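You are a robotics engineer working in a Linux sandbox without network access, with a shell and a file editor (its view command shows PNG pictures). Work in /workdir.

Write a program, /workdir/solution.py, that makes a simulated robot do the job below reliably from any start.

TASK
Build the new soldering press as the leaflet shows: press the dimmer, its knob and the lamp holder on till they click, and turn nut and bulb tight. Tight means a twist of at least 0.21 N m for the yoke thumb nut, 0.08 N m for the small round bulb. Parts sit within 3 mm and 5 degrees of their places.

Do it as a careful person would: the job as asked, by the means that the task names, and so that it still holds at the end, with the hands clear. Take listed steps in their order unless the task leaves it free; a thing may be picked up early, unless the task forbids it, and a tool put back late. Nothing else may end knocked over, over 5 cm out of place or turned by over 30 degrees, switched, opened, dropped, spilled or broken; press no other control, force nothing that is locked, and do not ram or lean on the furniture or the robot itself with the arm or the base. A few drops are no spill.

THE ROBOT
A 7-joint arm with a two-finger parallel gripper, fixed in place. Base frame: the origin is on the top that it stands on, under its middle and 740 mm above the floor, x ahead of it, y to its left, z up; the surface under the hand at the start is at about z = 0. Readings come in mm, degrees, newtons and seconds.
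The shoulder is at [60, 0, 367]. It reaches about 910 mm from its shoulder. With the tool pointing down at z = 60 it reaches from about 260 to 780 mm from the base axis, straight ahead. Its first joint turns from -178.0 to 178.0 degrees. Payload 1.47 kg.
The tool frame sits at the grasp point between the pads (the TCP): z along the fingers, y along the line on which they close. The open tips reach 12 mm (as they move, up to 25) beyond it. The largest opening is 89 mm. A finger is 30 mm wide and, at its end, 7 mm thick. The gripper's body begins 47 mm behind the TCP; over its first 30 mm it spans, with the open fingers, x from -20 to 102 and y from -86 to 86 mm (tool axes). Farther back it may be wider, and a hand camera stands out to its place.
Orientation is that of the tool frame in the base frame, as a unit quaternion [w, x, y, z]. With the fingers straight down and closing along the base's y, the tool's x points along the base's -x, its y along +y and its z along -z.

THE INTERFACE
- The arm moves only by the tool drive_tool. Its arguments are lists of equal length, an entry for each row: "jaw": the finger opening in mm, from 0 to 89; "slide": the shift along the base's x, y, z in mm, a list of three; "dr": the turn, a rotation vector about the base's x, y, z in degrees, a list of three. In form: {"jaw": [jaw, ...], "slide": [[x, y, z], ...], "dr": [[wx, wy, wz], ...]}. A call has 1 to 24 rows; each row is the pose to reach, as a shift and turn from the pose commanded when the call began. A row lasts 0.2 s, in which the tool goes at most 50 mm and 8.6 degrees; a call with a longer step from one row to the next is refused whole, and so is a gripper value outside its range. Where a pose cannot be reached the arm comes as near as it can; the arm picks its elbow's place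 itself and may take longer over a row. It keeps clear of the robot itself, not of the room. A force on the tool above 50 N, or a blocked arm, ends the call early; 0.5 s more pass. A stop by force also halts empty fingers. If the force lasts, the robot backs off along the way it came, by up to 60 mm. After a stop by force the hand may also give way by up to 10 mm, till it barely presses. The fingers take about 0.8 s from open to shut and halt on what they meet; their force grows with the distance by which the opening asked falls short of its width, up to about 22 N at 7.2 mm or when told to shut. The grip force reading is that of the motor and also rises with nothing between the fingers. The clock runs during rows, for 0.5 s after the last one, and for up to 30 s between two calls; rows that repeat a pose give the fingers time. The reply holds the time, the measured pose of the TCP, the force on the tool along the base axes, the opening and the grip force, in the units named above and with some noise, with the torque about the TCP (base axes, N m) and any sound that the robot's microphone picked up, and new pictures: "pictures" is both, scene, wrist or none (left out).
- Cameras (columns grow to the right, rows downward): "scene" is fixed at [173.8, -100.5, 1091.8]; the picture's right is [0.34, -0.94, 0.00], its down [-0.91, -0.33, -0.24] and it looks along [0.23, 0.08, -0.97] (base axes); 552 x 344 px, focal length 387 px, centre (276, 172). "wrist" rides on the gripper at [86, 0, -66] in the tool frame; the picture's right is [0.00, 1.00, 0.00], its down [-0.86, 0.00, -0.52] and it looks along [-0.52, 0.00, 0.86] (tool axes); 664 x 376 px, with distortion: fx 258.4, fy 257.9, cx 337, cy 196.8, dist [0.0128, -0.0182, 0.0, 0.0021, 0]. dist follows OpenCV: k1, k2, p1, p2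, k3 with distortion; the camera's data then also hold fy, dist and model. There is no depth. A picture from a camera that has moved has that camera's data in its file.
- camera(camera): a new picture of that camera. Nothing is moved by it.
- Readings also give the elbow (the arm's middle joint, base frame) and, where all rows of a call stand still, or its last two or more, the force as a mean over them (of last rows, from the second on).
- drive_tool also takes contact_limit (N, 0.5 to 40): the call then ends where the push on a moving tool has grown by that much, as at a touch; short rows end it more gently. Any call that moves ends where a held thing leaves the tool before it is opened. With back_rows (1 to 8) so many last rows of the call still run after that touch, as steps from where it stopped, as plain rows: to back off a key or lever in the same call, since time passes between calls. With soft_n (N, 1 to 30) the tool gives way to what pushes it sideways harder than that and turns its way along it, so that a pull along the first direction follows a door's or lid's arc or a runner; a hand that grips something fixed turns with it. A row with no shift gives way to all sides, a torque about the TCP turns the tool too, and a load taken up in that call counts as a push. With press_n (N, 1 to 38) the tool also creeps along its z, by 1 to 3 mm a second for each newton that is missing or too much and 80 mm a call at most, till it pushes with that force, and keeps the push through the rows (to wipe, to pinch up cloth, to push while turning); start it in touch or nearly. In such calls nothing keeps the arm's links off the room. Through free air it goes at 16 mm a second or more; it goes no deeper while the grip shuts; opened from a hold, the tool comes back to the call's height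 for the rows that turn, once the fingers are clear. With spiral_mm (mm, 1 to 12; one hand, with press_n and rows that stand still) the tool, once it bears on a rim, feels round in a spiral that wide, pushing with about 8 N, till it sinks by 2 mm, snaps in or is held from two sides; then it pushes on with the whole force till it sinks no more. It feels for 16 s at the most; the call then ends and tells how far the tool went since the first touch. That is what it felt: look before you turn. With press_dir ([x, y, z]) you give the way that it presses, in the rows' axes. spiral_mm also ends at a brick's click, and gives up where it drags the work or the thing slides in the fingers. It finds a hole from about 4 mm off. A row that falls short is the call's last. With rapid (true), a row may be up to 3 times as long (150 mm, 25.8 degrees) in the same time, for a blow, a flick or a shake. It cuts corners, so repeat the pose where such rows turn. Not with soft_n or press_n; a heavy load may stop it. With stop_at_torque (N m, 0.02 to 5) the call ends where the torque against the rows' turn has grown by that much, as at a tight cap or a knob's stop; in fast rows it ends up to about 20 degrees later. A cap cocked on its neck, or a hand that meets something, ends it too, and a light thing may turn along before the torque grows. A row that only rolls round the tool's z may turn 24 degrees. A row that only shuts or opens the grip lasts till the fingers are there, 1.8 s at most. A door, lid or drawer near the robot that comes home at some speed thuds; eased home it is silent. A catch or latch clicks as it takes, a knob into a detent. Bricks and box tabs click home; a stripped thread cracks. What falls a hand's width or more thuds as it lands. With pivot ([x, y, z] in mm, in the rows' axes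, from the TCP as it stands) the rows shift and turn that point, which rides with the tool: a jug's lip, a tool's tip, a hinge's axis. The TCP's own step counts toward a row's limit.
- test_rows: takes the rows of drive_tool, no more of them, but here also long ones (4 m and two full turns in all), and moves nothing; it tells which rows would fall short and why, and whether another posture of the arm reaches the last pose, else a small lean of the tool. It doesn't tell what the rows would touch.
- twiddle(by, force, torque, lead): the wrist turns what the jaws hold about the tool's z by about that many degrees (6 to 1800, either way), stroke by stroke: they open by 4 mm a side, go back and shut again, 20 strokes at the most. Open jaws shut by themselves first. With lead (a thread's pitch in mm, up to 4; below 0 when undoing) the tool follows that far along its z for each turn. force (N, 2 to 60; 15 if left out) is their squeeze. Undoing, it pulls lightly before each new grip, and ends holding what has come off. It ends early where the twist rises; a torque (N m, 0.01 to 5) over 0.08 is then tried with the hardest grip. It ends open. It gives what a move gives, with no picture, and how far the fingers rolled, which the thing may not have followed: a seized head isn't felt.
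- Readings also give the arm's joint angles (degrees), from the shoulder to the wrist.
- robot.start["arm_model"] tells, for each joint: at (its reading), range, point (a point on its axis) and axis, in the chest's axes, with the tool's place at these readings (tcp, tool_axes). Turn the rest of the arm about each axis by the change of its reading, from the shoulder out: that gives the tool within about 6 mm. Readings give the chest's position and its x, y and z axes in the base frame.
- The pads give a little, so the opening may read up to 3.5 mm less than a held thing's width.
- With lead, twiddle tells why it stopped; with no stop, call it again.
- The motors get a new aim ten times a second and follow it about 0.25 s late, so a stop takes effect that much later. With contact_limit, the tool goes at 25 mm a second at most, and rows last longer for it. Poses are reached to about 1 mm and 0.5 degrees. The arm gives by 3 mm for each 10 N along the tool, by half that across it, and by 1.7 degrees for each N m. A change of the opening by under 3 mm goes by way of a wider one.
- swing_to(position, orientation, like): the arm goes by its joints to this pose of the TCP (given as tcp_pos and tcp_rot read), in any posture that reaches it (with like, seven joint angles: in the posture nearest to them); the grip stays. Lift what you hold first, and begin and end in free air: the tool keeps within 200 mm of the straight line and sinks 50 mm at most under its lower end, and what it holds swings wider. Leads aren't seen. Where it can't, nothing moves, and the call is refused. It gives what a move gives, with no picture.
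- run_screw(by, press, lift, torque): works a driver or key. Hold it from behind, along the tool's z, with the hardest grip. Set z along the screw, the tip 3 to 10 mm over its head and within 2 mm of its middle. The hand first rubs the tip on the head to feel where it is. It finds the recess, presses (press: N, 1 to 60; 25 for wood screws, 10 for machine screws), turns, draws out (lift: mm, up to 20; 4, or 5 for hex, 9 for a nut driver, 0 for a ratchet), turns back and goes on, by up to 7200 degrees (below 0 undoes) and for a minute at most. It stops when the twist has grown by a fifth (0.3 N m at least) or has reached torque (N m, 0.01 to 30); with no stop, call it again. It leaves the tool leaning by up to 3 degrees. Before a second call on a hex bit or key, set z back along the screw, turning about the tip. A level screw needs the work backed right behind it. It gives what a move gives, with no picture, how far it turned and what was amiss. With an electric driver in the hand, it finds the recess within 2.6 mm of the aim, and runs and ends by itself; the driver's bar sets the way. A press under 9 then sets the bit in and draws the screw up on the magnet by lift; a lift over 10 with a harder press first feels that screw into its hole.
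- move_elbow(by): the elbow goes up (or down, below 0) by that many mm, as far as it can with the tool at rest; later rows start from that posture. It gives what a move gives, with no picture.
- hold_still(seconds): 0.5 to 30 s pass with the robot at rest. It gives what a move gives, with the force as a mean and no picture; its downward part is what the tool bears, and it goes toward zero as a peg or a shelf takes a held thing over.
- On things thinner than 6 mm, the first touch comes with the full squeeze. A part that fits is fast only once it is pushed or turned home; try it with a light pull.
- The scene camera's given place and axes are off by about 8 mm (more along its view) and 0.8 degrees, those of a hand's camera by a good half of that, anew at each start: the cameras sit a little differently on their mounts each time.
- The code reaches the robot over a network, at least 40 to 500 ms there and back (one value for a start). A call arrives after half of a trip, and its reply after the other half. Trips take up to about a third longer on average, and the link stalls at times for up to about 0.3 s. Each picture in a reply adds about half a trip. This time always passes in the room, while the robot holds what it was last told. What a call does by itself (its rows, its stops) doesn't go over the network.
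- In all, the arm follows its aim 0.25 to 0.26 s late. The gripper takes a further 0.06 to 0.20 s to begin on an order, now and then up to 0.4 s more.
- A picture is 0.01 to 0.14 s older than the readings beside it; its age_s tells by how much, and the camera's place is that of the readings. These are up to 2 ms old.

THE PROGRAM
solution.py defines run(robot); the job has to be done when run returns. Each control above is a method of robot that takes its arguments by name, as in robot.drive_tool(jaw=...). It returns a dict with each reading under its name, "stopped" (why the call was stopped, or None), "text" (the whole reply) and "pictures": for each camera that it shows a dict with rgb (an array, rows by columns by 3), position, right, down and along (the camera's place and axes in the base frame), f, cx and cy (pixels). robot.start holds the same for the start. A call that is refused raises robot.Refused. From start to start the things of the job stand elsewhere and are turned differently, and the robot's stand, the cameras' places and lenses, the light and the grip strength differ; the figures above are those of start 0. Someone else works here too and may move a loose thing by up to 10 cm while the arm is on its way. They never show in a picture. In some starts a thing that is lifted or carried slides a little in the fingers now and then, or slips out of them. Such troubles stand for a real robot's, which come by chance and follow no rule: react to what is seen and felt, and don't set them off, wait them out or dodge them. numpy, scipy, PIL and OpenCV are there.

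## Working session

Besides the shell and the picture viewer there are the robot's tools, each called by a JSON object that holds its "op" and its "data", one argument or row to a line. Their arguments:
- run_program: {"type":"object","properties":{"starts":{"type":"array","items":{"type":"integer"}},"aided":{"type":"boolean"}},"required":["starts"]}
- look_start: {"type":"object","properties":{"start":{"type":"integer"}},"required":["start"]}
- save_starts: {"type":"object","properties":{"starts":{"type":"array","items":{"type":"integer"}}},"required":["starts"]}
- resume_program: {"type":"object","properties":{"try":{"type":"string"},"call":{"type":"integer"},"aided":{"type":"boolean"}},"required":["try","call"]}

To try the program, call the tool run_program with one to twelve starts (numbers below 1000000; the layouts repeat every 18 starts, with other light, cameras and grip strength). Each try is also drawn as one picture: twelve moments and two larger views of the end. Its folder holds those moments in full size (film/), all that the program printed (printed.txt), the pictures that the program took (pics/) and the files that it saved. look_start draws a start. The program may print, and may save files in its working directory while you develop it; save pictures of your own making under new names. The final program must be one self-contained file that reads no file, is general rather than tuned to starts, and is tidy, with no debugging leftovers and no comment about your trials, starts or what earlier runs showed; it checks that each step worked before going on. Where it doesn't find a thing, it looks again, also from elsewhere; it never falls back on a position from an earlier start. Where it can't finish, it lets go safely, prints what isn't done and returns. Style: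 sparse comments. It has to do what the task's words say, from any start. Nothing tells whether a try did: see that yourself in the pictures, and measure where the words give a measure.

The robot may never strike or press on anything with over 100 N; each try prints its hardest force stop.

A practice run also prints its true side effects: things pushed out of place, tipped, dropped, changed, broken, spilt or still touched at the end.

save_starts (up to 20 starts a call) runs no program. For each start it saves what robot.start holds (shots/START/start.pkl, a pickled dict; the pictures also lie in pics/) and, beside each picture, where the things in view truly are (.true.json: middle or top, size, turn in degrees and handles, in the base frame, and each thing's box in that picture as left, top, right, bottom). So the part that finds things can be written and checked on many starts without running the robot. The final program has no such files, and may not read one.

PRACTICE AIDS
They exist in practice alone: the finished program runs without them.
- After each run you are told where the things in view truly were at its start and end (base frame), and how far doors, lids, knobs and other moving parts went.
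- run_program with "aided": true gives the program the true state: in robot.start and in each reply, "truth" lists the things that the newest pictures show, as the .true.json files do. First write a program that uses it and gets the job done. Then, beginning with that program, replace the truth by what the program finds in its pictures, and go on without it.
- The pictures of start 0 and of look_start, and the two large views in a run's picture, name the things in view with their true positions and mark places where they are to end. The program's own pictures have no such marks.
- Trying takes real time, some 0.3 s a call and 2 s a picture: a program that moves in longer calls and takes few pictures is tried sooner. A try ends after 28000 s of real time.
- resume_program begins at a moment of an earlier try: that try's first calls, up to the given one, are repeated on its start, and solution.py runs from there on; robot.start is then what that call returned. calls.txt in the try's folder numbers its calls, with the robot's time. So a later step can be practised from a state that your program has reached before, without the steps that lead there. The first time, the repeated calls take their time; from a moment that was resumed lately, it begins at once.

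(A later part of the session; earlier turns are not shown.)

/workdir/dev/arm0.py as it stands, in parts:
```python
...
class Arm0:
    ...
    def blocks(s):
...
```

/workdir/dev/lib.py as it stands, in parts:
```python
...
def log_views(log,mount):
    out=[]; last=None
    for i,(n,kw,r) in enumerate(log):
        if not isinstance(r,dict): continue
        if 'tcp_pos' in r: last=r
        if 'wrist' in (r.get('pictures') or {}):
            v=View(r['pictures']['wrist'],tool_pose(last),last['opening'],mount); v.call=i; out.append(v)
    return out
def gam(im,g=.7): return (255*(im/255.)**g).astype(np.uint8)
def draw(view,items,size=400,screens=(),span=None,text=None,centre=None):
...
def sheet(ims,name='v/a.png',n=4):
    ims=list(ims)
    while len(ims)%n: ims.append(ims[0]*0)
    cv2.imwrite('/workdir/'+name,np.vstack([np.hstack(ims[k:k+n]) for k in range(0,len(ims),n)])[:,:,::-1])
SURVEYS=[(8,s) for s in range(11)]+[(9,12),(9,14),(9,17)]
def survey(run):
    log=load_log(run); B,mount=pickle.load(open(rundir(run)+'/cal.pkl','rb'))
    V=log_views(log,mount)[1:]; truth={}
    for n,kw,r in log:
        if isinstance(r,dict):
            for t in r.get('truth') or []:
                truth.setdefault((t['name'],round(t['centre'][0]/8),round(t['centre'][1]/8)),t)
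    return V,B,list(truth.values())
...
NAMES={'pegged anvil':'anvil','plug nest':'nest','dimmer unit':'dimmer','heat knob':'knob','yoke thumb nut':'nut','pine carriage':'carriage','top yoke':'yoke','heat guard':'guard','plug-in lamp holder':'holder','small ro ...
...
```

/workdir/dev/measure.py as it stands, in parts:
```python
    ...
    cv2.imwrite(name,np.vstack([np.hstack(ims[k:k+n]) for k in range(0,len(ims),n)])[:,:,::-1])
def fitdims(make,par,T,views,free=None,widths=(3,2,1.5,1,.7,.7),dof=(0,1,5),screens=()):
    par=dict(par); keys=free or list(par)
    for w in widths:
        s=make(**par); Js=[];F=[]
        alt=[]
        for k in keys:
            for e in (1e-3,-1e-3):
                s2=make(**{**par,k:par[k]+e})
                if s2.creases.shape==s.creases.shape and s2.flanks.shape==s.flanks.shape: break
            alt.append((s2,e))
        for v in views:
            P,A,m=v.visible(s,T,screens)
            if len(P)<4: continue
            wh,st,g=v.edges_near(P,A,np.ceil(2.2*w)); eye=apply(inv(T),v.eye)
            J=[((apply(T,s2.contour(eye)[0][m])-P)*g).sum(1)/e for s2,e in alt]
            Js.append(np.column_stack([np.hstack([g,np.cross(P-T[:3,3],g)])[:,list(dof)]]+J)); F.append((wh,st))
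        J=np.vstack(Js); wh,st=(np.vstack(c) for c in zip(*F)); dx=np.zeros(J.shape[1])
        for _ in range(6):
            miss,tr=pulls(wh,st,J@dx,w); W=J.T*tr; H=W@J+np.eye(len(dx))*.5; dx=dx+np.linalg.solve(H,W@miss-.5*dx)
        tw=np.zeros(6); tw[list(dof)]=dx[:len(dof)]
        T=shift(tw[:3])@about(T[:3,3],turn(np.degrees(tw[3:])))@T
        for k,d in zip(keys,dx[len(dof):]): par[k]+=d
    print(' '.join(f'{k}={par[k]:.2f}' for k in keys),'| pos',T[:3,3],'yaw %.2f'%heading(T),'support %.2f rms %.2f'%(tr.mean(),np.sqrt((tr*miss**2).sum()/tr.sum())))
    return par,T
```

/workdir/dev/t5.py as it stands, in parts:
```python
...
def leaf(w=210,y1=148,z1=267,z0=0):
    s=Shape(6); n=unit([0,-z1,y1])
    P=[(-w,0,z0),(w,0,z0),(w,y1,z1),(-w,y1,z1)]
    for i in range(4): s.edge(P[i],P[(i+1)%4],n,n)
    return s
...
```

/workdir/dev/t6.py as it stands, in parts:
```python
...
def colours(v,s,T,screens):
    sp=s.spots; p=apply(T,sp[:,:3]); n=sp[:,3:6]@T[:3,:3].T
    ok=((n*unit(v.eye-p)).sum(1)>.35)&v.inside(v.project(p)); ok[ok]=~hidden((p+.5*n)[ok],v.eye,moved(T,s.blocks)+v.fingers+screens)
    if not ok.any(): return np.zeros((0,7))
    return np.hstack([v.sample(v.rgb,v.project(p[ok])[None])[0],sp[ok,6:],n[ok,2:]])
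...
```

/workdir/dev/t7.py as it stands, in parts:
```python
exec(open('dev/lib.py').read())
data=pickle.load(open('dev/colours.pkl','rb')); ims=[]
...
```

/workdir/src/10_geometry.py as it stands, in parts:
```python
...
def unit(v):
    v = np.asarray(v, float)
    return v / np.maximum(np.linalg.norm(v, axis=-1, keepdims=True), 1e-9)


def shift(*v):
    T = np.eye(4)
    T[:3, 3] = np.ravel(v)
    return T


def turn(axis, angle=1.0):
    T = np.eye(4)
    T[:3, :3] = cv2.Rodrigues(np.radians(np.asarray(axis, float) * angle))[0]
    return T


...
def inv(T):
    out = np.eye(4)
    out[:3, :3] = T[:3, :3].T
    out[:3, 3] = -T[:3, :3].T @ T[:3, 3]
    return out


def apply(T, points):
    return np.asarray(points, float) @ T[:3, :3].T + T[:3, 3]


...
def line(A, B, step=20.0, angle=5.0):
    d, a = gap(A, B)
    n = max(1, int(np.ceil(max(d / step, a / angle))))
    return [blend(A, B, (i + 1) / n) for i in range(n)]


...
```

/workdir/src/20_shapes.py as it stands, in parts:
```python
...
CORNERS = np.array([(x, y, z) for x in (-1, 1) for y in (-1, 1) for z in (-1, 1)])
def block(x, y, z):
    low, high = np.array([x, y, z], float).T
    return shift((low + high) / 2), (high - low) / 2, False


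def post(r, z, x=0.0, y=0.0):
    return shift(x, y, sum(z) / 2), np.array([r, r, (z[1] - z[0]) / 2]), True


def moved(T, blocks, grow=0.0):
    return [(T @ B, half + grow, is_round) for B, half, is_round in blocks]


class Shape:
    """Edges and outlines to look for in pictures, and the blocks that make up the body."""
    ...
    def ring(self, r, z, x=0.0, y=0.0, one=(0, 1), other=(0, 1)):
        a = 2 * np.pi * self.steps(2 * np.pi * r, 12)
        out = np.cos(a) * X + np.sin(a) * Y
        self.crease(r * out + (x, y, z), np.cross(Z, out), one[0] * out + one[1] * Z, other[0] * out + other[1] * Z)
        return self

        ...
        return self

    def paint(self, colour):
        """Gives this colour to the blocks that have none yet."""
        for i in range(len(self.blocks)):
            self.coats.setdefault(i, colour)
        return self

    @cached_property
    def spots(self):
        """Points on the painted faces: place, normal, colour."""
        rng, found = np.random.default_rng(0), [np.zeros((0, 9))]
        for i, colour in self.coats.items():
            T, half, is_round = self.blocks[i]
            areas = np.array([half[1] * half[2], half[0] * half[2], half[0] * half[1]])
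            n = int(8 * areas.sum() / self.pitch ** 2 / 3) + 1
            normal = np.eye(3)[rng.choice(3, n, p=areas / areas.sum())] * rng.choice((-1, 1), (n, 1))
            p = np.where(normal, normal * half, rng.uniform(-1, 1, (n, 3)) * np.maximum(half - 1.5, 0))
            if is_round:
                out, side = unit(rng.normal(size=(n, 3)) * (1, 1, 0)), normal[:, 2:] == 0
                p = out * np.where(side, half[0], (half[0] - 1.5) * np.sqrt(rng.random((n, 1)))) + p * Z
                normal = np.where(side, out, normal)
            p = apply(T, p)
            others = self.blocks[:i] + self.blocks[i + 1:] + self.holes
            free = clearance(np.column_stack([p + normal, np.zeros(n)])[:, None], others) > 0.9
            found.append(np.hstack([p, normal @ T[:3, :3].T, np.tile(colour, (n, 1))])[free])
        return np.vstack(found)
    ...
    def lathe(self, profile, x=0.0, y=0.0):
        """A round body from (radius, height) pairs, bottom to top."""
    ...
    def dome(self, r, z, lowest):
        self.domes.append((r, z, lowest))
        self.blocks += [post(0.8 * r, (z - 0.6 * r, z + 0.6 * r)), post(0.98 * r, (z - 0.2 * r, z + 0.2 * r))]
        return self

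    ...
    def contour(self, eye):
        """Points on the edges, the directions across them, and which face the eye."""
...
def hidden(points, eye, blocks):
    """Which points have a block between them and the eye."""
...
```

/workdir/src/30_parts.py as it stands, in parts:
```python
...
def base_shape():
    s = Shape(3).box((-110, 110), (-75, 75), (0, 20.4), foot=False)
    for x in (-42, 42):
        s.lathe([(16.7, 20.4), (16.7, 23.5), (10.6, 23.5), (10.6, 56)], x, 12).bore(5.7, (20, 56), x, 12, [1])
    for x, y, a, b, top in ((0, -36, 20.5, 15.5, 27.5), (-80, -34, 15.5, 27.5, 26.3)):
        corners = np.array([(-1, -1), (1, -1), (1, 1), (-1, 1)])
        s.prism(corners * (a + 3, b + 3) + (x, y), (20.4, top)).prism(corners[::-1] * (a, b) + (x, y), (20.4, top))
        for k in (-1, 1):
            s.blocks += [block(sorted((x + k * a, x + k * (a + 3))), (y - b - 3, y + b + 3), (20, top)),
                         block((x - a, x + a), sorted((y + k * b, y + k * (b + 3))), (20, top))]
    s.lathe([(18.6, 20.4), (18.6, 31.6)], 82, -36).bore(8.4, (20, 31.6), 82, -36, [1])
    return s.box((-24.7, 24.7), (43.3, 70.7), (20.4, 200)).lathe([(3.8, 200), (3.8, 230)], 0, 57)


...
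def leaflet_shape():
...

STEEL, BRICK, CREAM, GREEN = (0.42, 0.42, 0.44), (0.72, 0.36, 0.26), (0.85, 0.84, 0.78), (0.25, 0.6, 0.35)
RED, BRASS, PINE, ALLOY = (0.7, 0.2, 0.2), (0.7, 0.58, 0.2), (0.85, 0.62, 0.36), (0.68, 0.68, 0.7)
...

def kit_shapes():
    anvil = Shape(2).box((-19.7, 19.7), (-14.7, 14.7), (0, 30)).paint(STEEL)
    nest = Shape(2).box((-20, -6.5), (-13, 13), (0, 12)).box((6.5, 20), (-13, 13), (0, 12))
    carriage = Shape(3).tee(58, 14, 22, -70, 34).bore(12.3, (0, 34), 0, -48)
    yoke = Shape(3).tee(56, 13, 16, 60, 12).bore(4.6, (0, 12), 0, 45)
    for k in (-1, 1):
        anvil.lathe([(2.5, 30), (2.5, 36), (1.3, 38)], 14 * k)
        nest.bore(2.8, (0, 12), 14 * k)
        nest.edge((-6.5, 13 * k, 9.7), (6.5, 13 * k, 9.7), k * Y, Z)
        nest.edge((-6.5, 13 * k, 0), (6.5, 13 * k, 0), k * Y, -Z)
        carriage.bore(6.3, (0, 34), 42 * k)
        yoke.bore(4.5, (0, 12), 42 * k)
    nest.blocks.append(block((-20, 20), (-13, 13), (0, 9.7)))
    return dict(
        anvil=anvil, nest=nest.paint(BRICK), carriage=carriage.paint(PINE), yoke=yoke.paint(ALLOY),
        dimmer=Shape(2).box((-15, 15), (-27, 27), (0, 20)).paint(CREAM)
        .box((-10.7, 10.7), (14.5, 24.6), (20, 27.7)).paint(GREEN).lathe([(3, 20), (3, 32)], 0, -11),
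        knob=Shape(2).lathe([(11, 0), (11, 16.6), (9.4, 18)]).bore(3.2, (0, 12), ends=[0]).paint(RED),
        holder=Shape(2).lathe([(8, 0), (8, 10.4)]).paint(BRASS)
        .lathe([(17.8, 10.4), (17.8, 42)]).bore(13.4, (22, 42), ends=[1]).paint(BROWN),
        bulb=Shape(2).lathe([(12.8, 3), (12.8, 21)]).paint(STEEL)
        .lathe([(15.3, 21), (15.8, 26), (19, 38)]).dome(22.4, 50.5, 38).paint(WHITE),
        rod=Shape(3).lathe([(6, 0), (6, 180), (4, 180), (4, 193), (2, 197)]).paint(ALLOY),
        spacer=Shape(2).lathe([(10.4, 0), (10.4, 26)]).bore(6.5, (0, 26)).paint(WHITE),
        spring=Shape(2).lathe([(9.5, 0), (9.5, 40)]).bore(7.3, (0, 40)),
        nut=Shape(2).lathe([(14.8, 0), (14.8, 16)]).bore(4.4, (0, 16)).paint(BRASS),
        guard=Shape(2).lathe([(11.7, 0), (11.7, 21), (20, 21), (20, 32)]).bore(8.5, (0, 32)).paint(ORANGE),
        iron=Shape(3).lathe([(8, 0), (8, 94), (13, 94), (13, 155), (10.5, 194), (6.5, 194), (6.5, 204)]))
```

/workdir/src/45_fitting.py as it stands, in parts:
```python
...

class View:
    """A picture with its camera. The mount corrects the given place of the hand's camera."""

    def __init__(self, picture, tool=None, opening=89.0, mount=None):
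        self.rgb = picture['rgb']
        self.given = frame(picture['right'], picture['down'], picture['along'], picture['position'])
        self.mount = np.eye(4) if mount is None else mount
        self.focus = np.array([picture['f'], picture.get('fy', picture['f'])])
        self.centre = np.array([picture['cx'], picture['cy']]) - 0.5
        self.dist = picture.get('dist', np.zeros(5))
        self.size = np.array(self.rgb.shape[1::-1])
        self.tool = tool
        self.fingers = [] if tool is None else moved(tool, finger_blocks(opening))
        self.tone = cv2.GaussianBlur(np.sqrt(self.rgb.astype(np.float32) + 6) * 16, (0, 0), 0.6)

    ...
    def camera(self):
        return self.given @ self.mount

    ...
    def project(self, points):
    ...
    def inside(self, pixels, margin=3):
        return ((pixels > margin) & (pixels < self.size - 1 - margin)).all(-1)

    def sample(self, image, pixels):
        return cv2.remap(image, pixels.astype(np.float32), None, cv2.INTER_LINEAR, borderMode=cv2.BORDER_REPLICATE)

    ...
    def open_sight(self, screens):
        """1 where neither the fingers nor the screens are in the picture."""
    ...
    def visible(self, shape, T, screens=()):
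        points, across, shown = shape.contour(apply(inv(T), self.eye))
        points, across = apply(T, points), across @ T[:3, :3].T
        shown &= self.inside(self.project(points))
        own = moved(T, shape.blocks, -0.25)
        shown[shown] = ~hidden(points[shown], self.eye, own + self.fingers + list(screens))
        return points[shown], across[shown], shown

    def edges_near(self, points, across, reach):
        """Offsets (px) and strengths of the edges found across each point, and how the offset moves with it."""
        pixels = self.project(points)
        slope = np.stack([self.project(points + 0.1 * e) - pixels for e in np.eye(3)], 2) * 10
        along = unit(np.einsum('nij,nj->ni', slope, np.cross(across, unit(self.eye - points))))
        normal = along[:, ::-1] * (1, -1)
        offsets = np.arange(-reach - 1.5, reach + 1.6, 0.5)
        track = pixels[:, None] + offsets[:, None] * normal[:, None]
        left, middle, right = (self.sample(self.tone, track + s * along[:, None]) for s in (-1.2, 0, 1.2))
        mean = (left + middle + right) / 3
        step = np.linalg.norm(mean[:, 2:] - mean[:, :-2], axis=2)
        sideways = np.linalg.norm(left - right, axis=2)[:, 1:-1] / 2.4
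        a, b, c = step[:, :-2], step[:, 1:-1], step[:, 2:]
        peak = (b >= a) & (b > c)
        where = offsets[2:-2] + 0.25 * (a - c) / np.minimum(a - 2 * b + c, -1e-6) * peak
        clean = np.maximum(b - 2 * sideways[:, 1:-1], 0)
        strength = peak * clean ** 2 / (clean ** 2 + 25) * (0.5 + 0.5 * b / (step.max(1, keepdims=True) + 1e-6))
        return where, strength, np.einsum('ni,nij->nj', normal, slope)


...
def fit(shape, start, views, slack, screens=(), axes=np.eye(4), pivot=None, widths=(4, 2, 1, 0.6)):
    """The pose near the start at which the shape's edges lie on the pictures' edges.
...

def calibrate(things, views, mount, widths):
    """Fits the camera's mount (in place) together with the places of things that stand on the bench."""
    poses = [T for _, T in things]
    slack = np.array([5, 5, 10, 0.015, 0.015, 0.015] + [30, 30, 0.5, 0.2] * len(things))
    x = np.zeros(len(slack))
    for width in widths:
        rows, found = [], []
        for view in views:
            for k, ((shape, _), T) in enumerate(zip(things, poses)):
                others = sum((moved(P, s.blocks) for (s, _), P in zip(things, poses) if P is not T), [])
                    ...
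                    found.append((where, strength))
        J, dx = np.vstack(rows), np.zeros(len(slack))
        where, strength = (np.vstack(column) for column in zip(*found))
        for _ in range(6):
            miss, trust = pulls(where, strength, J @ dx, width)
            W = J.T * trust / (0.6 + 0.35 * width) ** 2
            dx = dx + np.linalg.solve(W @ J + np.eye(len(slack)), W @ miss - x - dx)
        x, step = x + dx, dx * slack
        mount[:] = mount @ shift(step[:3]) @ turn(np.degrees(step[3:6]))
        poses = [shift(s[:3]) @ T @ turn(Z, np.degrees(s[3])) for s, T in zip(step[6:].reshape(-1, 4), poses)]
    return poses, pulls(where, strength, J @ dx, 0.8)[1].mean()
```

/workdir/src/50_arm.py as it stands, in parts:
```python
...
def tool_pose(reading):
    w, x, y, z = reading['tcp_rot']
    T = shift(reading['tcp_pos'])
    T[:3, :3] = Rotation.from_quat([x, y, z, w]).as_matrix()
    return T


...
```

View /workdir/v/a.png

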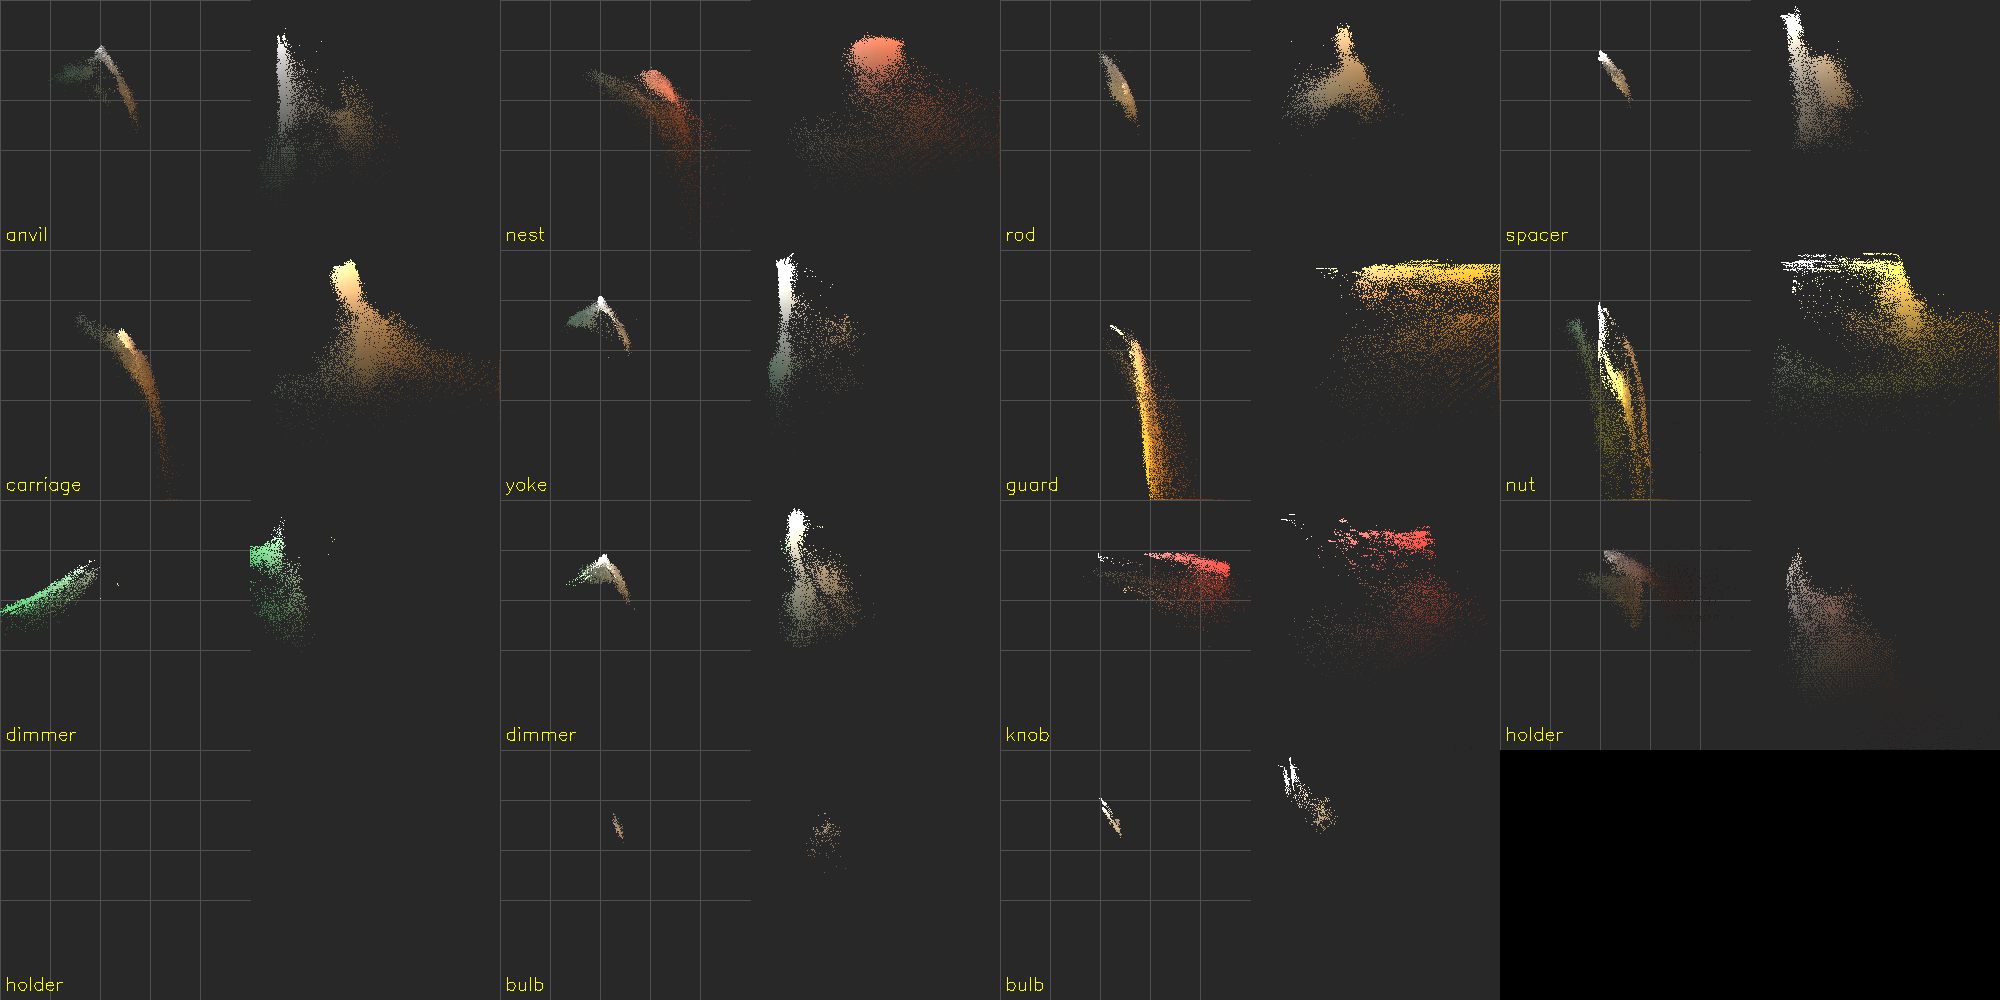

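```bash
cd /workdir; python - <<'E'
s=open('src/30_parts.py').read()
a=s.index('STEEL, BRICK'); b=s.index('def kit_shapes')
s=s[:a]+'''YELLOW, STEEL, ALLOY, BRASS = (210, 170, 90), (100, 98, 95), (190, 188, 180), (165, 132, 50)
BRICK, RED, ORANGE, BROWN = (159, 84, 59), (188, 58, 50), (225, 143, 40), (62, 42, 34)
CREAM, WHITE, GREEN, PINE = (225, 214, 193), (226, 219, 206), (85, 154, 97), (215, 165, 107)


'''+s[b:]
s=s.replace("(0, 20.4), foot=False)\n","(0, 20.4), foot=False).paint(YELLOW)\n")
s=s.replace('''def kit_shapes''','''def resting(shape, axis, angle):
    """The pose in which the shape lies on the bench after this turn, with its middle over the origin."""
    T = turn(axis, angle)
    points = apply(T, shape.creases[:, :3])
    lowest = min([points[:, 2].min()] + [T[2, 2] * z - r for r, z, _ in shape.domes])
    return shift(*-apply(T, shape.middle)[:2], -lowest) @ T


def kit_shapes''')
open('src/30_parts.py','w').write(s)
s=open('src/20_shapes.py').read()
s=s.replace('''    @cached_property
    def spots''','''    @cached_property
    def bounds(self):
        points = np.vstack([self.creases[:, :3]] + [apply(T, CORNERS * half) for T, half, _ in self.blocks])
        return np.array([points.min(0), points.max(0)])

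    @property
    def middle(self):
        return self.bounds.mean(0)

    @cached_property
    def spots''')
open('src/20_shapes.py','w').write(s)
s=open('src/45_fitting.py').read()
s=s.replace('''class View:
    """A picture with its camera. The mount corrects the given place of the hand's camera."""

    def __init__(self, picture, tool=None, opening=89.0, mount=None):''','''def likeness(rgb, colour):
    """How well pixels match a colour, from 0 to 1, whatever the shade or the glare."""
    def hue(c):
        r, g, b = np.moveaxis(np.log(c + 25), -1, 0)
        return (r - g) / 0.085, (b - g) / 0.13, (r + g) / 0.6

    seen = hue(np.asarray(rgb, np.float32))
    misses = [sum((a - b) ** 2 for a, b in zip(seen, hue(np.hypot(colour, glare, dtype=np.float32))))
              for glare in (0, 45, 75)]
    return np.exp(-0.5 * np.min(misses, 0))


class Lens:
    """Corrections to a camera's given place and to its colours."""

    def __init__(self):
        self.mount, self.gain = np.eye(4), np.ones(3, np.float32)


class View:
    def __init__(self, picture, lens, tool=None, opening=89.0):''')
s=s.replace("        self.mount = np.eye(4) if mount is None else mount\n","        self.lens = lens\n").replace('self.given @ self.mount','self.given @ self.lens.mount')
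s=s.replace('''    def edges_near''','''    def colours(self, shape, T, screens=()):
        """The colours seen on the shape's upward faces, and those it is painted with."""
        points, normals = apply(T, shape.spots[:, :3]), shape.spots[:, 3:6] @ T[:3, :3].T
        shown = (normals[:, 2] > 0.5) & ((normals * unit(self.eye - points)).sum(1) > 0.35)
        shown &= self.inside(self.project(points))
        shown[shown] = ~hidden((points + normals)[shown], self.eye,
                               moved(T, shape.blocks) + self.fingers + list(screens))
        columns, rows = np.round(self.project(points[shown])).astype(int).T
        return self.rgb[rows, columns] * self.lens.gain, shape.spots[shown, 6:]

    def edges_near''')
s=s.replace('''def calibrate(things, views, mount, widths):
    """Fits the camera's mount (in place) together with the places of things that stand on the bench."""''','''def colour_match(shape, T, views, screens=()):
    seen, painted = (np.vstack(column) for column in zip(*(view.colours(shape, T, screens) for view in views)))
    shares = [(likeness(seen[mine], colour).mean(), np.sqrt(mine.sum())) for colour in np.unique(painted, axis=0)
              for mine in [(painted == colour).all(1)]]
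    return np.average([a for a, _ in shares], weights=[b for _, b in shares]) if shares else 0.5


def calibrate(things, views, lens, widths):
    """Fits the camera's mount together with the places of things that stand on the bench."""''')
s=s.replace("mount[:] = mount @ shift","lens.mount = lens.mount @ shift")
open('src/45_fitting.py','w').write(s)
s=open('dev/lib.py').read()
s=s.replace("View(r['pictures']['wrist'],tool_pose(last),last['opening'],mount)","View(r['pictures']['wrist'],mount,tool_pose(last),last['opening'])")
s=s.replace("    V=log_views(log,mount)[1:]; truth={}","    lens=Lens(); lens.mount=mount; V=log_views(log,lens)[1:]; truth={}; lens.gain=(YELLOW/np.median(np.vstack([v.colours(base_shape(),B)[0] for v in V]),0)).astype(np.float32)")
open('dev/lib.py','w').write(s)
E
cat > src/47_search.py <<'E'
# ---------------------------------------------------------------- searching the bench

def thinned(rows, count):
    return rows[np.linspace(0, len(rows) - 1, min(len(rows), count)).astype(int)]


class Chart:
    """The edges and colours that several views show, laid flat at any height over a stretch of the bench."""
    MARGIN = 70

    def __init__(self, views, T, half, cell=2.0, screens=(), rise=4.0):
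        self.views, self.T, self.step = views, T, np.array([cell, cell, rise])
        xs, ys = (np.arange(-h, h + 0.1, cell) for h in half)
        self.grid = np.stack(np.broadcast_arrays(xs, ys[:, None], 0.0), -1)
        self.images = [np.dstack([cv2.GaussianBlur(view.tone, (0, 0), 0.4 * cell * view.focus[0] / view.eye[2]),
                                  view.open_sight(screens)]) for view in views]
        self.maps = {}

    def lay(self, level):
        points = apply(self.T, self.grid + level * self.step * Z).astype(np.float32)
        sums, total = np.zeros(points.shape[:2] + (5,), np.float32), 1e-4
        for view, image in zip(self.views, self.images):
            flat = cv2.remap(image, view.project(points).astype(np.float32), None, cv2.INTER_LINEAR)
            sight = view.eye.astype(np.float32) - points
            weight = cv2.erode(flat[..., 3], None) * (sight[..., 2] ** 2 / (sight * sight).sum(2)) ** 2
            gx, gy = (cv2.Sobel(flat[..., :3], -1, i, 1 - i, scale=1 / 8) for i in (1, 0))
            a, b = (gx * gx - gy * gy).sum(2), 2 * (gx * gy).sum(2)
            size = np.hypot(a, b) + 40
            rgb = np.maximum((flat[..., :3] / 16) ** 2 - 6, 0) * view.lens.gain
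            sums += np.dstack([a / size, b / size, rgb]) * weight[..., None]
            total = total + weight
        self.maps[level, 'rgb'] = sums[..., 2:] / total[..., None]
        for k in (0, 1):
            self.maps[level, k] = np.pad(sums[..., k] / (total + 0.15), self.MARGIN)

    def map(self, level, key):
        """Edges by twice their bearing (key 0 and 1), or the likeness to a colour."""
        if (level, 'rgb') not in self.maps:
            self.lay(level)
        if (level, key) not in self.maps:
            self.maps[level, key] = np.pad(likeness(self.maps[level, 'rgb'], key), self.MARGIN)
        return self.maps[level, key]

    def search(self, shape, rest, yaws, count=4, apart=12.0):
        """The poses in which the shape, seen from above, fits best."""
        h, w = self.grid.shape[:2]
        best, which = np.full((h, w), -1, np.float32), np.zeros((h, w))
        eye = apply(inv(rest), 1e5 * Z)
        points, across, shown = shape.contour(eye)
        shown[shown] = ~hidden(points[shown], eye, moved(np.eye(4), shape.blocks, -0.25))
        edges = thinned(np.hstack([points, across])[shown], 120)
        spots = shape.spots[shape.spots[:, 3:6] @ rest[2, :3] > 0.5]
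        spots = thinned(spots[~hidden(spots[:, :3] + spots[:, 3:6], eye, shape.blocks)], 24)
        for yaw in yaws:
            T = turn(Z, yaw) @ rest
            normals = edges[:, 3:] @ T[:3, :3].T
            twice = 2 * np.arctan2(normals[:, 1], normals[:, 0])
            keys = [0] * len(edges) + [1] * len(edges) + [tuple(colour) for colour in spots[:, 6:]]
            shares = np.concatenate([np.cos(twice) / len(edges), np.sin(twice) / len(edges),
                                     np.full(len(spots), 0.5 / max(len(spots), 1))])
            cells = np.round(apply(T, np.vstack([edges[:, :3], edges[:, :3], spots[:, :3]])) / self.step).astype(int)
            score = np.zeros((h, w), np.float32)
            for (i, j, level), key, share in zip(cells + (self.MARGIN, self.MARGIN, 0), keys, shares):
                cv2.scaleAdd(self.map(level, key)[j:j + h, i:i + w], share, score, score)
            which[score > best] = yaw
            np.maximum(best, score, best)
        found = []
        for _ in range(count):
            j, i = np.unravel_index(best.argmax(), best.shape)
            found.append((best[j, i], self.T @ shift(self.grid[j, i]) @ turn(Z, which[j, i]) @ rest))
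            cv2.circle(best, (int(i), int(j)), int(apart / self.step[0]), -1, -1)
        return found
E
cat > dev/t8.py <<'E'
exec(open('dev/lib.py').read())
np.set_printoptions(precision=0)
K=kit_shapes(); base=base_shape(); leaf=leaflet_shape()
R={'anvil':[(0,range(0,180,10))],'nest':[(0,range(0,180,10))],'dimmer':[(0,range(0,360,10))],'knob':[(0,[0])],'nut':[(0,[0])],'carriage':[(0,range(0,360,4))],'yoke':[(0,range(0,360,4))],
 'guard':[(0,[0]),(69,range(0,360,15)),(90,range(0,360,15))],'holder':[(0,[0]),(90,range(0,360,12))],'bulb':[(0,[0]),(77.4,range(0,360,15))]}
FIX=[block((-140,140),(-132,220),(66,102)),post(65,(100,430),60,0)]
for run in [SURVEYS[int(a)] for a in sys.argv[1:]]:
    V,B,T=survey(run); t0=time.time(); truth={NAMES[t['name']]:t for t in T}
    L=Chart(V[:7],B@shift(0,330,0),(400,330),5,rise=268/12).search(leaf,np.eye(4),np.arange(-12,13,1.5))[0][1]; L=fit(leaf,L,V,(10,10,.1,.1,.1,2)).pose
    scr=FIX+moved(L,leaf.blocks)+moved(B,base.blocks[-2:])
    c=Chart(V,B@shift(50,40,0),(400,400),2,scr); out=[]
    for n,rests in R.items():
        cand=[]
        for a,yaws in rests: cand+=[(s,P,a) for s,P in c.search(K[n],resting(K[n],X,a),yaws,3)]
        cand.sort(key=lambda x:-x[0]); res=[]
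        for s,P,a in cand[:4]:
            f=fit(K[n],P,V,(4,4,1,2,2,8),scr,widths=(2,1,.7)); cm=colour_match(K[n],f.pose,V,scr); m=apply(f.pose,K[n].middle)
            res.append((f.support+.5*cm,s,f.support,cm,a,m))
        res.sort(key=lambda x:-x[0]); b=res[0]; o=[r for r in res if np.linalg.norm(r[5]-b[5])>20]
        e='%.0f'%np.linalg.norm(b[5]-truth[n]['centre']) if n in truth else str(apply(inv(B),b[5]))
        out.append('%s%s e=%s %.2f(%.2f,%.2f)>%s'%(n[:4],'/%d'%b[4] if b[4] else '',e,b[0],b[2],b[3],'%.2f'%o[0][0] if o else ''))
    print(run[1],'%.0fs'%(time.time()-t0),' | '.join(out))
E
python dev/t8.py 0 1 2 3 4 5 6 > /tmp/a.txt & python dev/t8.py 7 8 9 10 11 12 13 > /tmp/b.txt; wait; cat /tmp/a.txt /tmp/b.txt
```

```text
0 7s anvi e=2 0.98(0.57,0.82)> | nest e=1 0.98(0.57,0.83)> | dimm e=2 1.02(0.62,0.80)>0.54 | knob e=2 1.00(0.68,0.63)>0.51 | nut e=2 0.87(0.71,0.32)>0.57 | carr e=1 1.18(0.79,0.78)>0.73 | yoke e=2 1.16(0.76,0.81)>0.75 | guar e=2 1.05(0.74,0.61)>0.55 | hold e=2 0.98(0.73,0.50)>0.54 | bulb e=3 0.91(0.45,0.92)>0.37
1 7s anvi e=1 1.08(0.65,0.85)>0.66 | nest e=2 0.93(0.49,0.88)> | dimm e=1 0.97(0.59,0.75)>0.51 | knob e=1 0.94(0.62,0.66)>0.67 | nut e=1 0.79(0.64,0.32)>0.59 | carr e=1 1.15(0.75,0.81)>0.71 | yoke e=1 1.22(0.77,0.89)>0.80 | guar e=1 0.97(0.69,0.57)>0.50 | hold e=1 0.89(0.64,0.51)>0.57 | bulb e=[172.  50.  35.] 1.03(0.61,0.85)>0.43
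2 7s anvi e=1 1.01(0.60,0.81)>0.44 | nest e=1 0.96(0.57,0.78)> | dimm e=1 0.97(0.59,0.76)>0.60 | knob e=1 0.97(0.64,0.68)>0.48 | nut e=1 0.91(0.66,0.50)>0.61 | carr e=1 1.14(0.75,0.78)>0.65 | yoke e=1 1.19(0.77,0.84)>0.76 | guar e=1 0.98(0.74,0.48)>0.50 | hold e=389 0.51(0.30,0.43)>0.37 | bulb e=[181. 201.  34.] 1.02(0.57,0.91)>0.34
3 7s anvi e=1 1.00(0.56,0.87)>0.43 | nest e=1 0.97(0.58,0.79)> | dimm e=1 1.02(0.59,0.85)>0.48 | knob e=1 1.10(0.70,0.80)>0.49 | nut e=1 1.04(0.74,0.58)>0.61 | carr e=1 1.17(0.78,0.79)>0.70 | yoke e=1 1.17(0.74,0.87)>0.79 | guar e=1 0.90(0.64,0.53)>0.53 | hold e=151 0.56(0.34,0.43)>0.35 | bulb e=[269. 211.  35.] 0.93(0.46,0.95)>0.36
4 7s anvi e=1 1.01(0.62,0.77)>0.48 | nest e=1 1.00(0.58,0.84)> | dimm e=1 1.01(0.58,0.86)>0.54 | knob e=1 1.04(0.67,0.75)>0.43 | nut e=1 1.02(0.72,0.60)>0.61 | carr e=1 1.10(0.71,0.79)>0.68 | yoke e=1 1.17(0.78,0.79)>0.86 | guar e=1 0.94(0.68,0.51)>0.50 | hold e=1 0.97(0.66,0.62)>0.54 | bulb e=[259. 282.  34.] 0.89(0.42,0.94)>0.41
5 7s anvi e=1 0.95(0.52,0.86)>0.45 | nest e=1 0.89(0.48,0.82)> | dimm e=1 0.91(0.48,0.85)>0.45 | knob e=2 0.96(0.63,0.65)>0.43 | nut e=1 0.64(0.48,0.33)>0.61 | carr e=1 1.07(0.66,0.82)>0.63 | yoke e=1 1.10(0.68,0.85)>0.70 | guar e=1 0.92(0.63,0.59)>0.45 | hold e=2 0.72(0.47,0.50)>0.53 | bulb e=[254. 198.  35.] 0.64(0.18,0.92)>0.30
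6 7s anvi e=1 0.90(0.49,0.81)>0.65 | nest e=1 0.90(0.46,0.87)> | dimm e=1 0.83(0.46,0.75)>0.38 | knob e=1 0.91(0.54,0.75)>0.55 | nut e=1 0.86(0.59,0.53)>0.53 | carr e=1 0.98(0.57,0.82)>0.61 | yoke e=1 0.96(0.57,0.77)>0.66 | guar e=1 0.92(0.63,0.58)>0.39 | hold/90 e=12 0.64(0.29,0.72)>0.51 | bulb/77 e=[197. 183.  19.] 0.92(0.49,0.87)>0.51
7 7s anvi e=1 0.93(0.56,0.75)>0.71 | nest e=2 0.90(0.53,0.74)> | dimm e=1 0.94(0.59,0.70)>0.43 | knob e=2 1.07(0.66,0.81)>0.61 | nut e=1 0.92(0.71,0.42)>0.59 | carr e=1 1.20(0.82,0.76)>0.73 | yoke e=1 1.11(0.76,0.71)>0.72 | guar e=1 0.77(0.62,0.30)>0.51 | hold e=1 0.92(0.70,0.44)>0.45 | bulb e=3 1.00(0.54,0.92)>0.29
8 7s anvi e=1 0.98(0.62,0.74)>0.68 | nest e=1 1.03(0.61,0.84)> | dimm e=1 1.05(0.63,0.83)>0.38 | knob e=2 0.78(0.64,0.29)>0.62 | nut e=1 0.94(0.71,0.46)>0.60 | carr e=1 1.16(0.76,0.81)>0.74 | yoke e=1 1.24(0.81,0.85)>0.83 | guar e=0 0.88(0.63,0.49)>0.50 | hold e=1 1.01(0.69,0.64)>0.43 | bulb e=[282. 329.  34.] 0.97(0.50,0.94)>0.39
9 7s anvi e=1 0.93(0.57,0.73)>0.47 | nest e=1 0.96(0.59,0.74)> | dimm e=1 1.10(0.68,0.84)>0.50 | knob e=1 1.05(0.64,0.82)>0.37 | nut e=1 0.98(0.70,0.55)>0.58 | carr e=1 1.15(0.74,0.82)>0.74 | yoke e=1 1.19(0.75,0.86)>0.82 | guar e=1 0.81(0.65,0.33)>0.52 | hold/90 e=1 0.85(0.54,0.60)>0.55 | bulb e=[286. 123.  32.] 0.64(0.23,0.82)>0.39
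10 7s anvi e=1 0.92(0.55,0.75)>0.72 | nest e=1 0.90(0.54,0.71)> | dimm e=1 0.94(0.54,0.80)> | knob e=2 1.07(0.68,0.79)>0.63 | nut e=1 0.91(0.64,0.55)>0.60 | carr e=1 1.17(0.77,0.81)>0.69 | yoke e=2 1.17(0.75,0.84)>0.77 | guar/69 e=2 0.70(0.49,0.43)>0.48 | hold/90 e=1 0.72(0.39,0.66)>0.55 | bulb e=[216. 356.  34.] 0.94(0.49,0.91)>0.46
12 7s anvi e=1 1.02(0.54,0.96)>0.44 | nest e=1 0.91(0.52,0.79)> | dimm e=1 0.92(0.54,0.77)>0.44 | knob e=1 0.99(0.62,0.72)>0.41 | nut e=1 0.89(0.65,0.49)>0.58 | carr e=1 1.05(0.64,0.82)>0.56 | yoke e=1 1.08(0.67,0.81)>0.68 | guar e=1 0.93(0.67,0.51)>0.43 | hold e=1 0.75(0.48,0.54)>0.52 | bulb/77 e=[196. 172.  19.] 0.98(0.55,0.86)>0.42
14 7s anvi e=2 0.94(0.57,0.74)>0.51 | nest e=2 0.96(0.54,0.84)> | dimm e=2 1.01(0.61,0.80)> | knob e=1 1.03(0.66,0.74)>0.40 | nut e=1 0.85(0.60,0.50)>0.62 | carr e=1 1.11(0.70,0.81)>0.70 | yoke e=1 1.16(0.74,0.85)>0.72 | guar e=1 0.93(0.67,0.53)>0.46 | hold/90 e=1 0.89(0.54,0.70)>0.53 | bulb e=[164. -70.  35.] 1.06(0.58,0.95)>0.31
17 7s anvi e=1 1.10(0.65,0.89)>0.47 | nest e=2 0.97(0.59,0.77)> | dimm e=2 0.95(0.53,0.84)>0.50 | knob e=2 1.10(0.71,0.77)>0.43 | nut e=2 0.91(0.70,0.42)>0.61 | carr e=2 1.17(0.77,0.80)>0.67 | yoke e=2 1.17(0.74,0.86)>0.78 | guar/90 e=2 0.68(0.44,0.49)>0.51 | hold e=1 0.88(0.62,0.52)>0.56 | bulb e=[268. 301.  34.] 0.89(0.42,0.95)>0.40
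```

```bash
cd /workdir; cat > dev/t9.py <<'E'
exec(open('dev/lib.py').read())
K=kit_shapes(); ims=[]
for s,n,p in ((2,'holder',None),(3,'holder',None),(6,'holder',None),(5,'bulb',(254,198,35)),(9,'bulb',(286,123,32)),(10,'guard',None)):
    V,B,T=survey((8,s)); truth={NAMES[t['name']]:t for t in T}
    c=np.array(truth[n]['centre']) if p is None else apply(B,p); print(truth.get(n))
    W=[v for v in V if v.inside(v.project(c),20) and v.open_sight([])[tuple(v.project(c).astype(int)[::-1])]]; W.sort(key=lambda v:np.linalg.norm(v.eye-c))
    ims+=[draw(v,[(K[n],shift(0,0,-9000))],230,span=70,centre=c,text=str(s)) for v in (W*4)[:4]]
sheet(ims,n=8)
E
python dev/t9.py
```

```text
{'name': 'plug-in lamp holder', 'centre': [855.0, -90.0, 18.0], 'size': [36.0, 36.0, 42.0], 'yaw': -153.0, 'tilt': 91, 'foot_top_z': [-8.0, 44.0]}
{'name': 'plug-in lamp holder', 'centre': [552.0, -357.0, 18.0], 'size': [36.0, 36.0, 42.0], 'yaw': -42.0, 'tilt': 91, 'foot_top_z': [-4.0, 40.0]}
{'name': 'plug-in lamp holder', 'centre': [269.0, -643.0, 18.0], 'size': [36.0, 36.0, 42.0], 'yaw': -7.0, 'tilt': 90, 'foot_top_z': [-3.0, 38.0]}
None
None
{'name': 'heat guard', 'centre': [152.0, -271.0, 16.0], 'size': [40.0, 40.0, 32.0], 'yaw': -123.0, 'tilt': 67, 'foot_top_z': [-12.0, 45.0]}
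```

View /workdir/v/a.png

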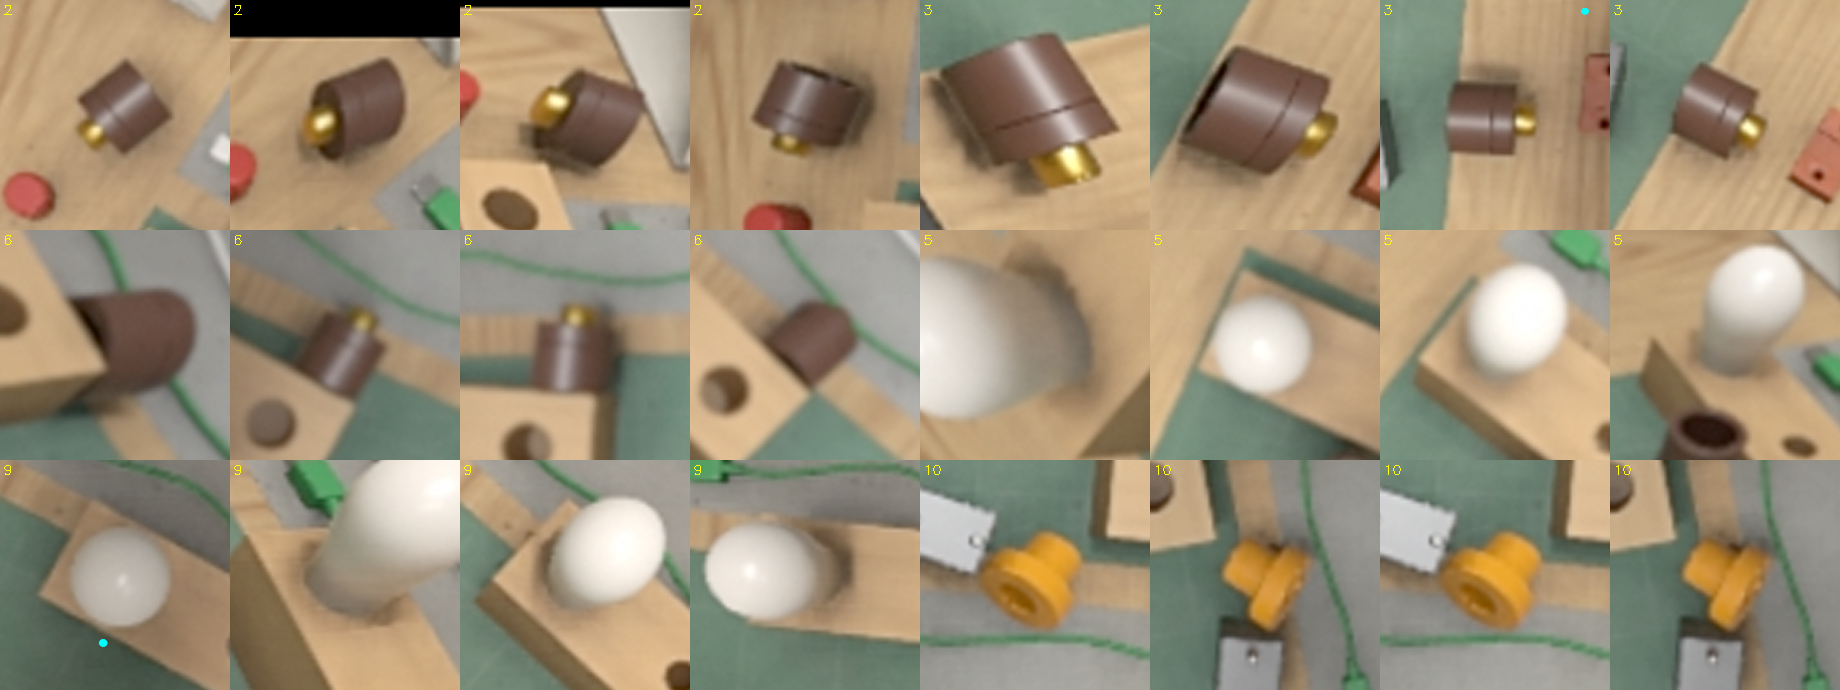

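```bash
cd /workdir; cat >> dev/lib.py <<'E'
exec('def fitdims'+open('/workdir/dev/measure.py').read().split('def fitdims')[1])
def side(v,T,w,z0,z1,k=4,step=10):
    P,axis=T[:3,3],T[:3,2]
    d=unit(P+axis*(z0+z1)/2-v.eye); u=unit(np.cross(d,axis))
    g=np.stack(np.meshgrid(np.arange(-w,w,1/k),np.arange(z1,z0,-1/k)),-1); Q=P+g[...,:1]*u+g[...,1:]*axis
    im=gam(v.sample(v.rgb,v.project(Q)),.6)
    for z in range(int(np.ceil(z0/step))*step,int(z1),step):
        y=int((z1-z)*k); cv2.line(im,(0,y),(8,y),(0,255,255),1); cv2.putText(im,str(z),(10,y+4),0,.35,(0,255,255),1)
    for x in range(-20,21,5): cv2.line(im,(int((x+w)*k),0),(int((x+w)*k),12 if x%10==0 else 6),(0,255,255),1)
    return im
E
cat > dev/t9.py <<'E'
exec(open('dev/lib.py').read())
def bulb(rc=12.8,a=15.3,b=15.8,c=17.5,d=19.5,R=22.4,zc=50.5): return Shape(2).lathe([(rc,2),(rc,20)]).lathe([(a,21),(b,26),(c,32),(d,38)]).dome(R,zc,38)
def holder(r=17.8,h0=10.4,h1=19,h=42,b=13.4,p=8): return Shape(2).lathe([(p,0),(p,h0),(r,h0),(r,h)]).ring(r,h1,one=(1,0),other=(1,0)).ring(b,h)
import inspect
def defaults(f): return {k:v.default for k,v in inspect.signature(f).parameters.items()}
ims=[]
for run,p in (((8,1),(172,50,0)),((9,14),(164,-70,0)),((8,2),(181,201,0))):
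    V,B,T=survey(run); scr=moved(B,base_shape().blocks)
    q,P=fitdims(bulb,defaults(bulb),B@shift(p),V,dof=(0,1),screens=scr,widths=(2,1,1,.7,.7))
    W=[v for v in V if len(v.visible(bulb(),P,scr)[0])>60]; W.sort(key=lambda v:np.linalg.norm(v.eye-P[:3,3]))
    ims+=[draw(v,[(bulb(**q),P)],300) for v in W[:2]]
for run in ((8,3),(8,9),(9,14)):
    V,B,T=survey(run); t=[t for t in T if 'holder' in t['name']][0]; scr=moved(B,base_shape().blocks)
    F=max((fit(holder(),shift(t['centre'])@turn(Z,y)@turn(X,90)@shift(0,0,-21),V,(3,3,1,2,2,8),scr,widths=(2,1,.7)) for y in range(0,360,20)),key=lambda f:f.support)
    q,P=fitdims(holder,defaults(holder),F.pose,V,['r','h1','h','p'],dof=range(5),screens=scr,widths=(1,.7,.7)); print(P[:3,2],apply(P,(0,0,21)),t['centre'])
    W=[v for v in V if len(v.visible(holder(),P,scr)[0])>60]; W.sort(key=lambda v:np.linalg.norm(v.eye-P[:3,3]))
    ims+=[draw(v,[(holder(**q),P)],300) for v in W[:2]]
sheet(ims,n=6)
E
python dev/t9.py
```

```text
rc=10.36 a=14.67 b=16.22 c=17.43 d=19.54 R=22.30 zc=51.73 | pos [427.44 -25.34  -0.02] yaw -135.06 support 0.64 rms 0.30
rc=9.53 a=14.49 b=16.44 c=17.49 d=19.58 R=22.12 zc=52.24 | pos [ 535.4  -325.12    0.06] yaw -44.96 support 0.61 rms 0.30
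rc=8.59 a=14.69 b=16.00 c=17.25 d=19.44 R=22.21 zc=51.54 | pos [705.44 -39.87  -0.05] yaw -44.96 support 0.59 rms 0.29
r=17.25 h1=18.93 h=41.96 p=6.44 | pos [ 536.95 -371.56   20.12] yaw 137.10 support 0.56 rms 0.36
[ 0.68  0.74 -0.03] [ 551.13 -356.08   19.41] [552.0, -357.0, 18.0]
r=17.35 h1=18.89 h=41.90 p=6.44 | pos [603.38 -20.58  18.87] yaw -100.51 support 0.49 rms 0.34
[-0.98  0.18 -0.02] [582.74 -16.72  18.37] [582.0, -16.0, 18.0]
r=17.34 h1=18.77 h=41.94 p=7.68 | pos [ 565.95 -502.44   18.59] yaw 50.86 support 0.49 rms 0.32
[ 0.75 -0.66  0.  ] [ 581.7  -516.33   18.69] [583.0, -516.0, 18.0]
```

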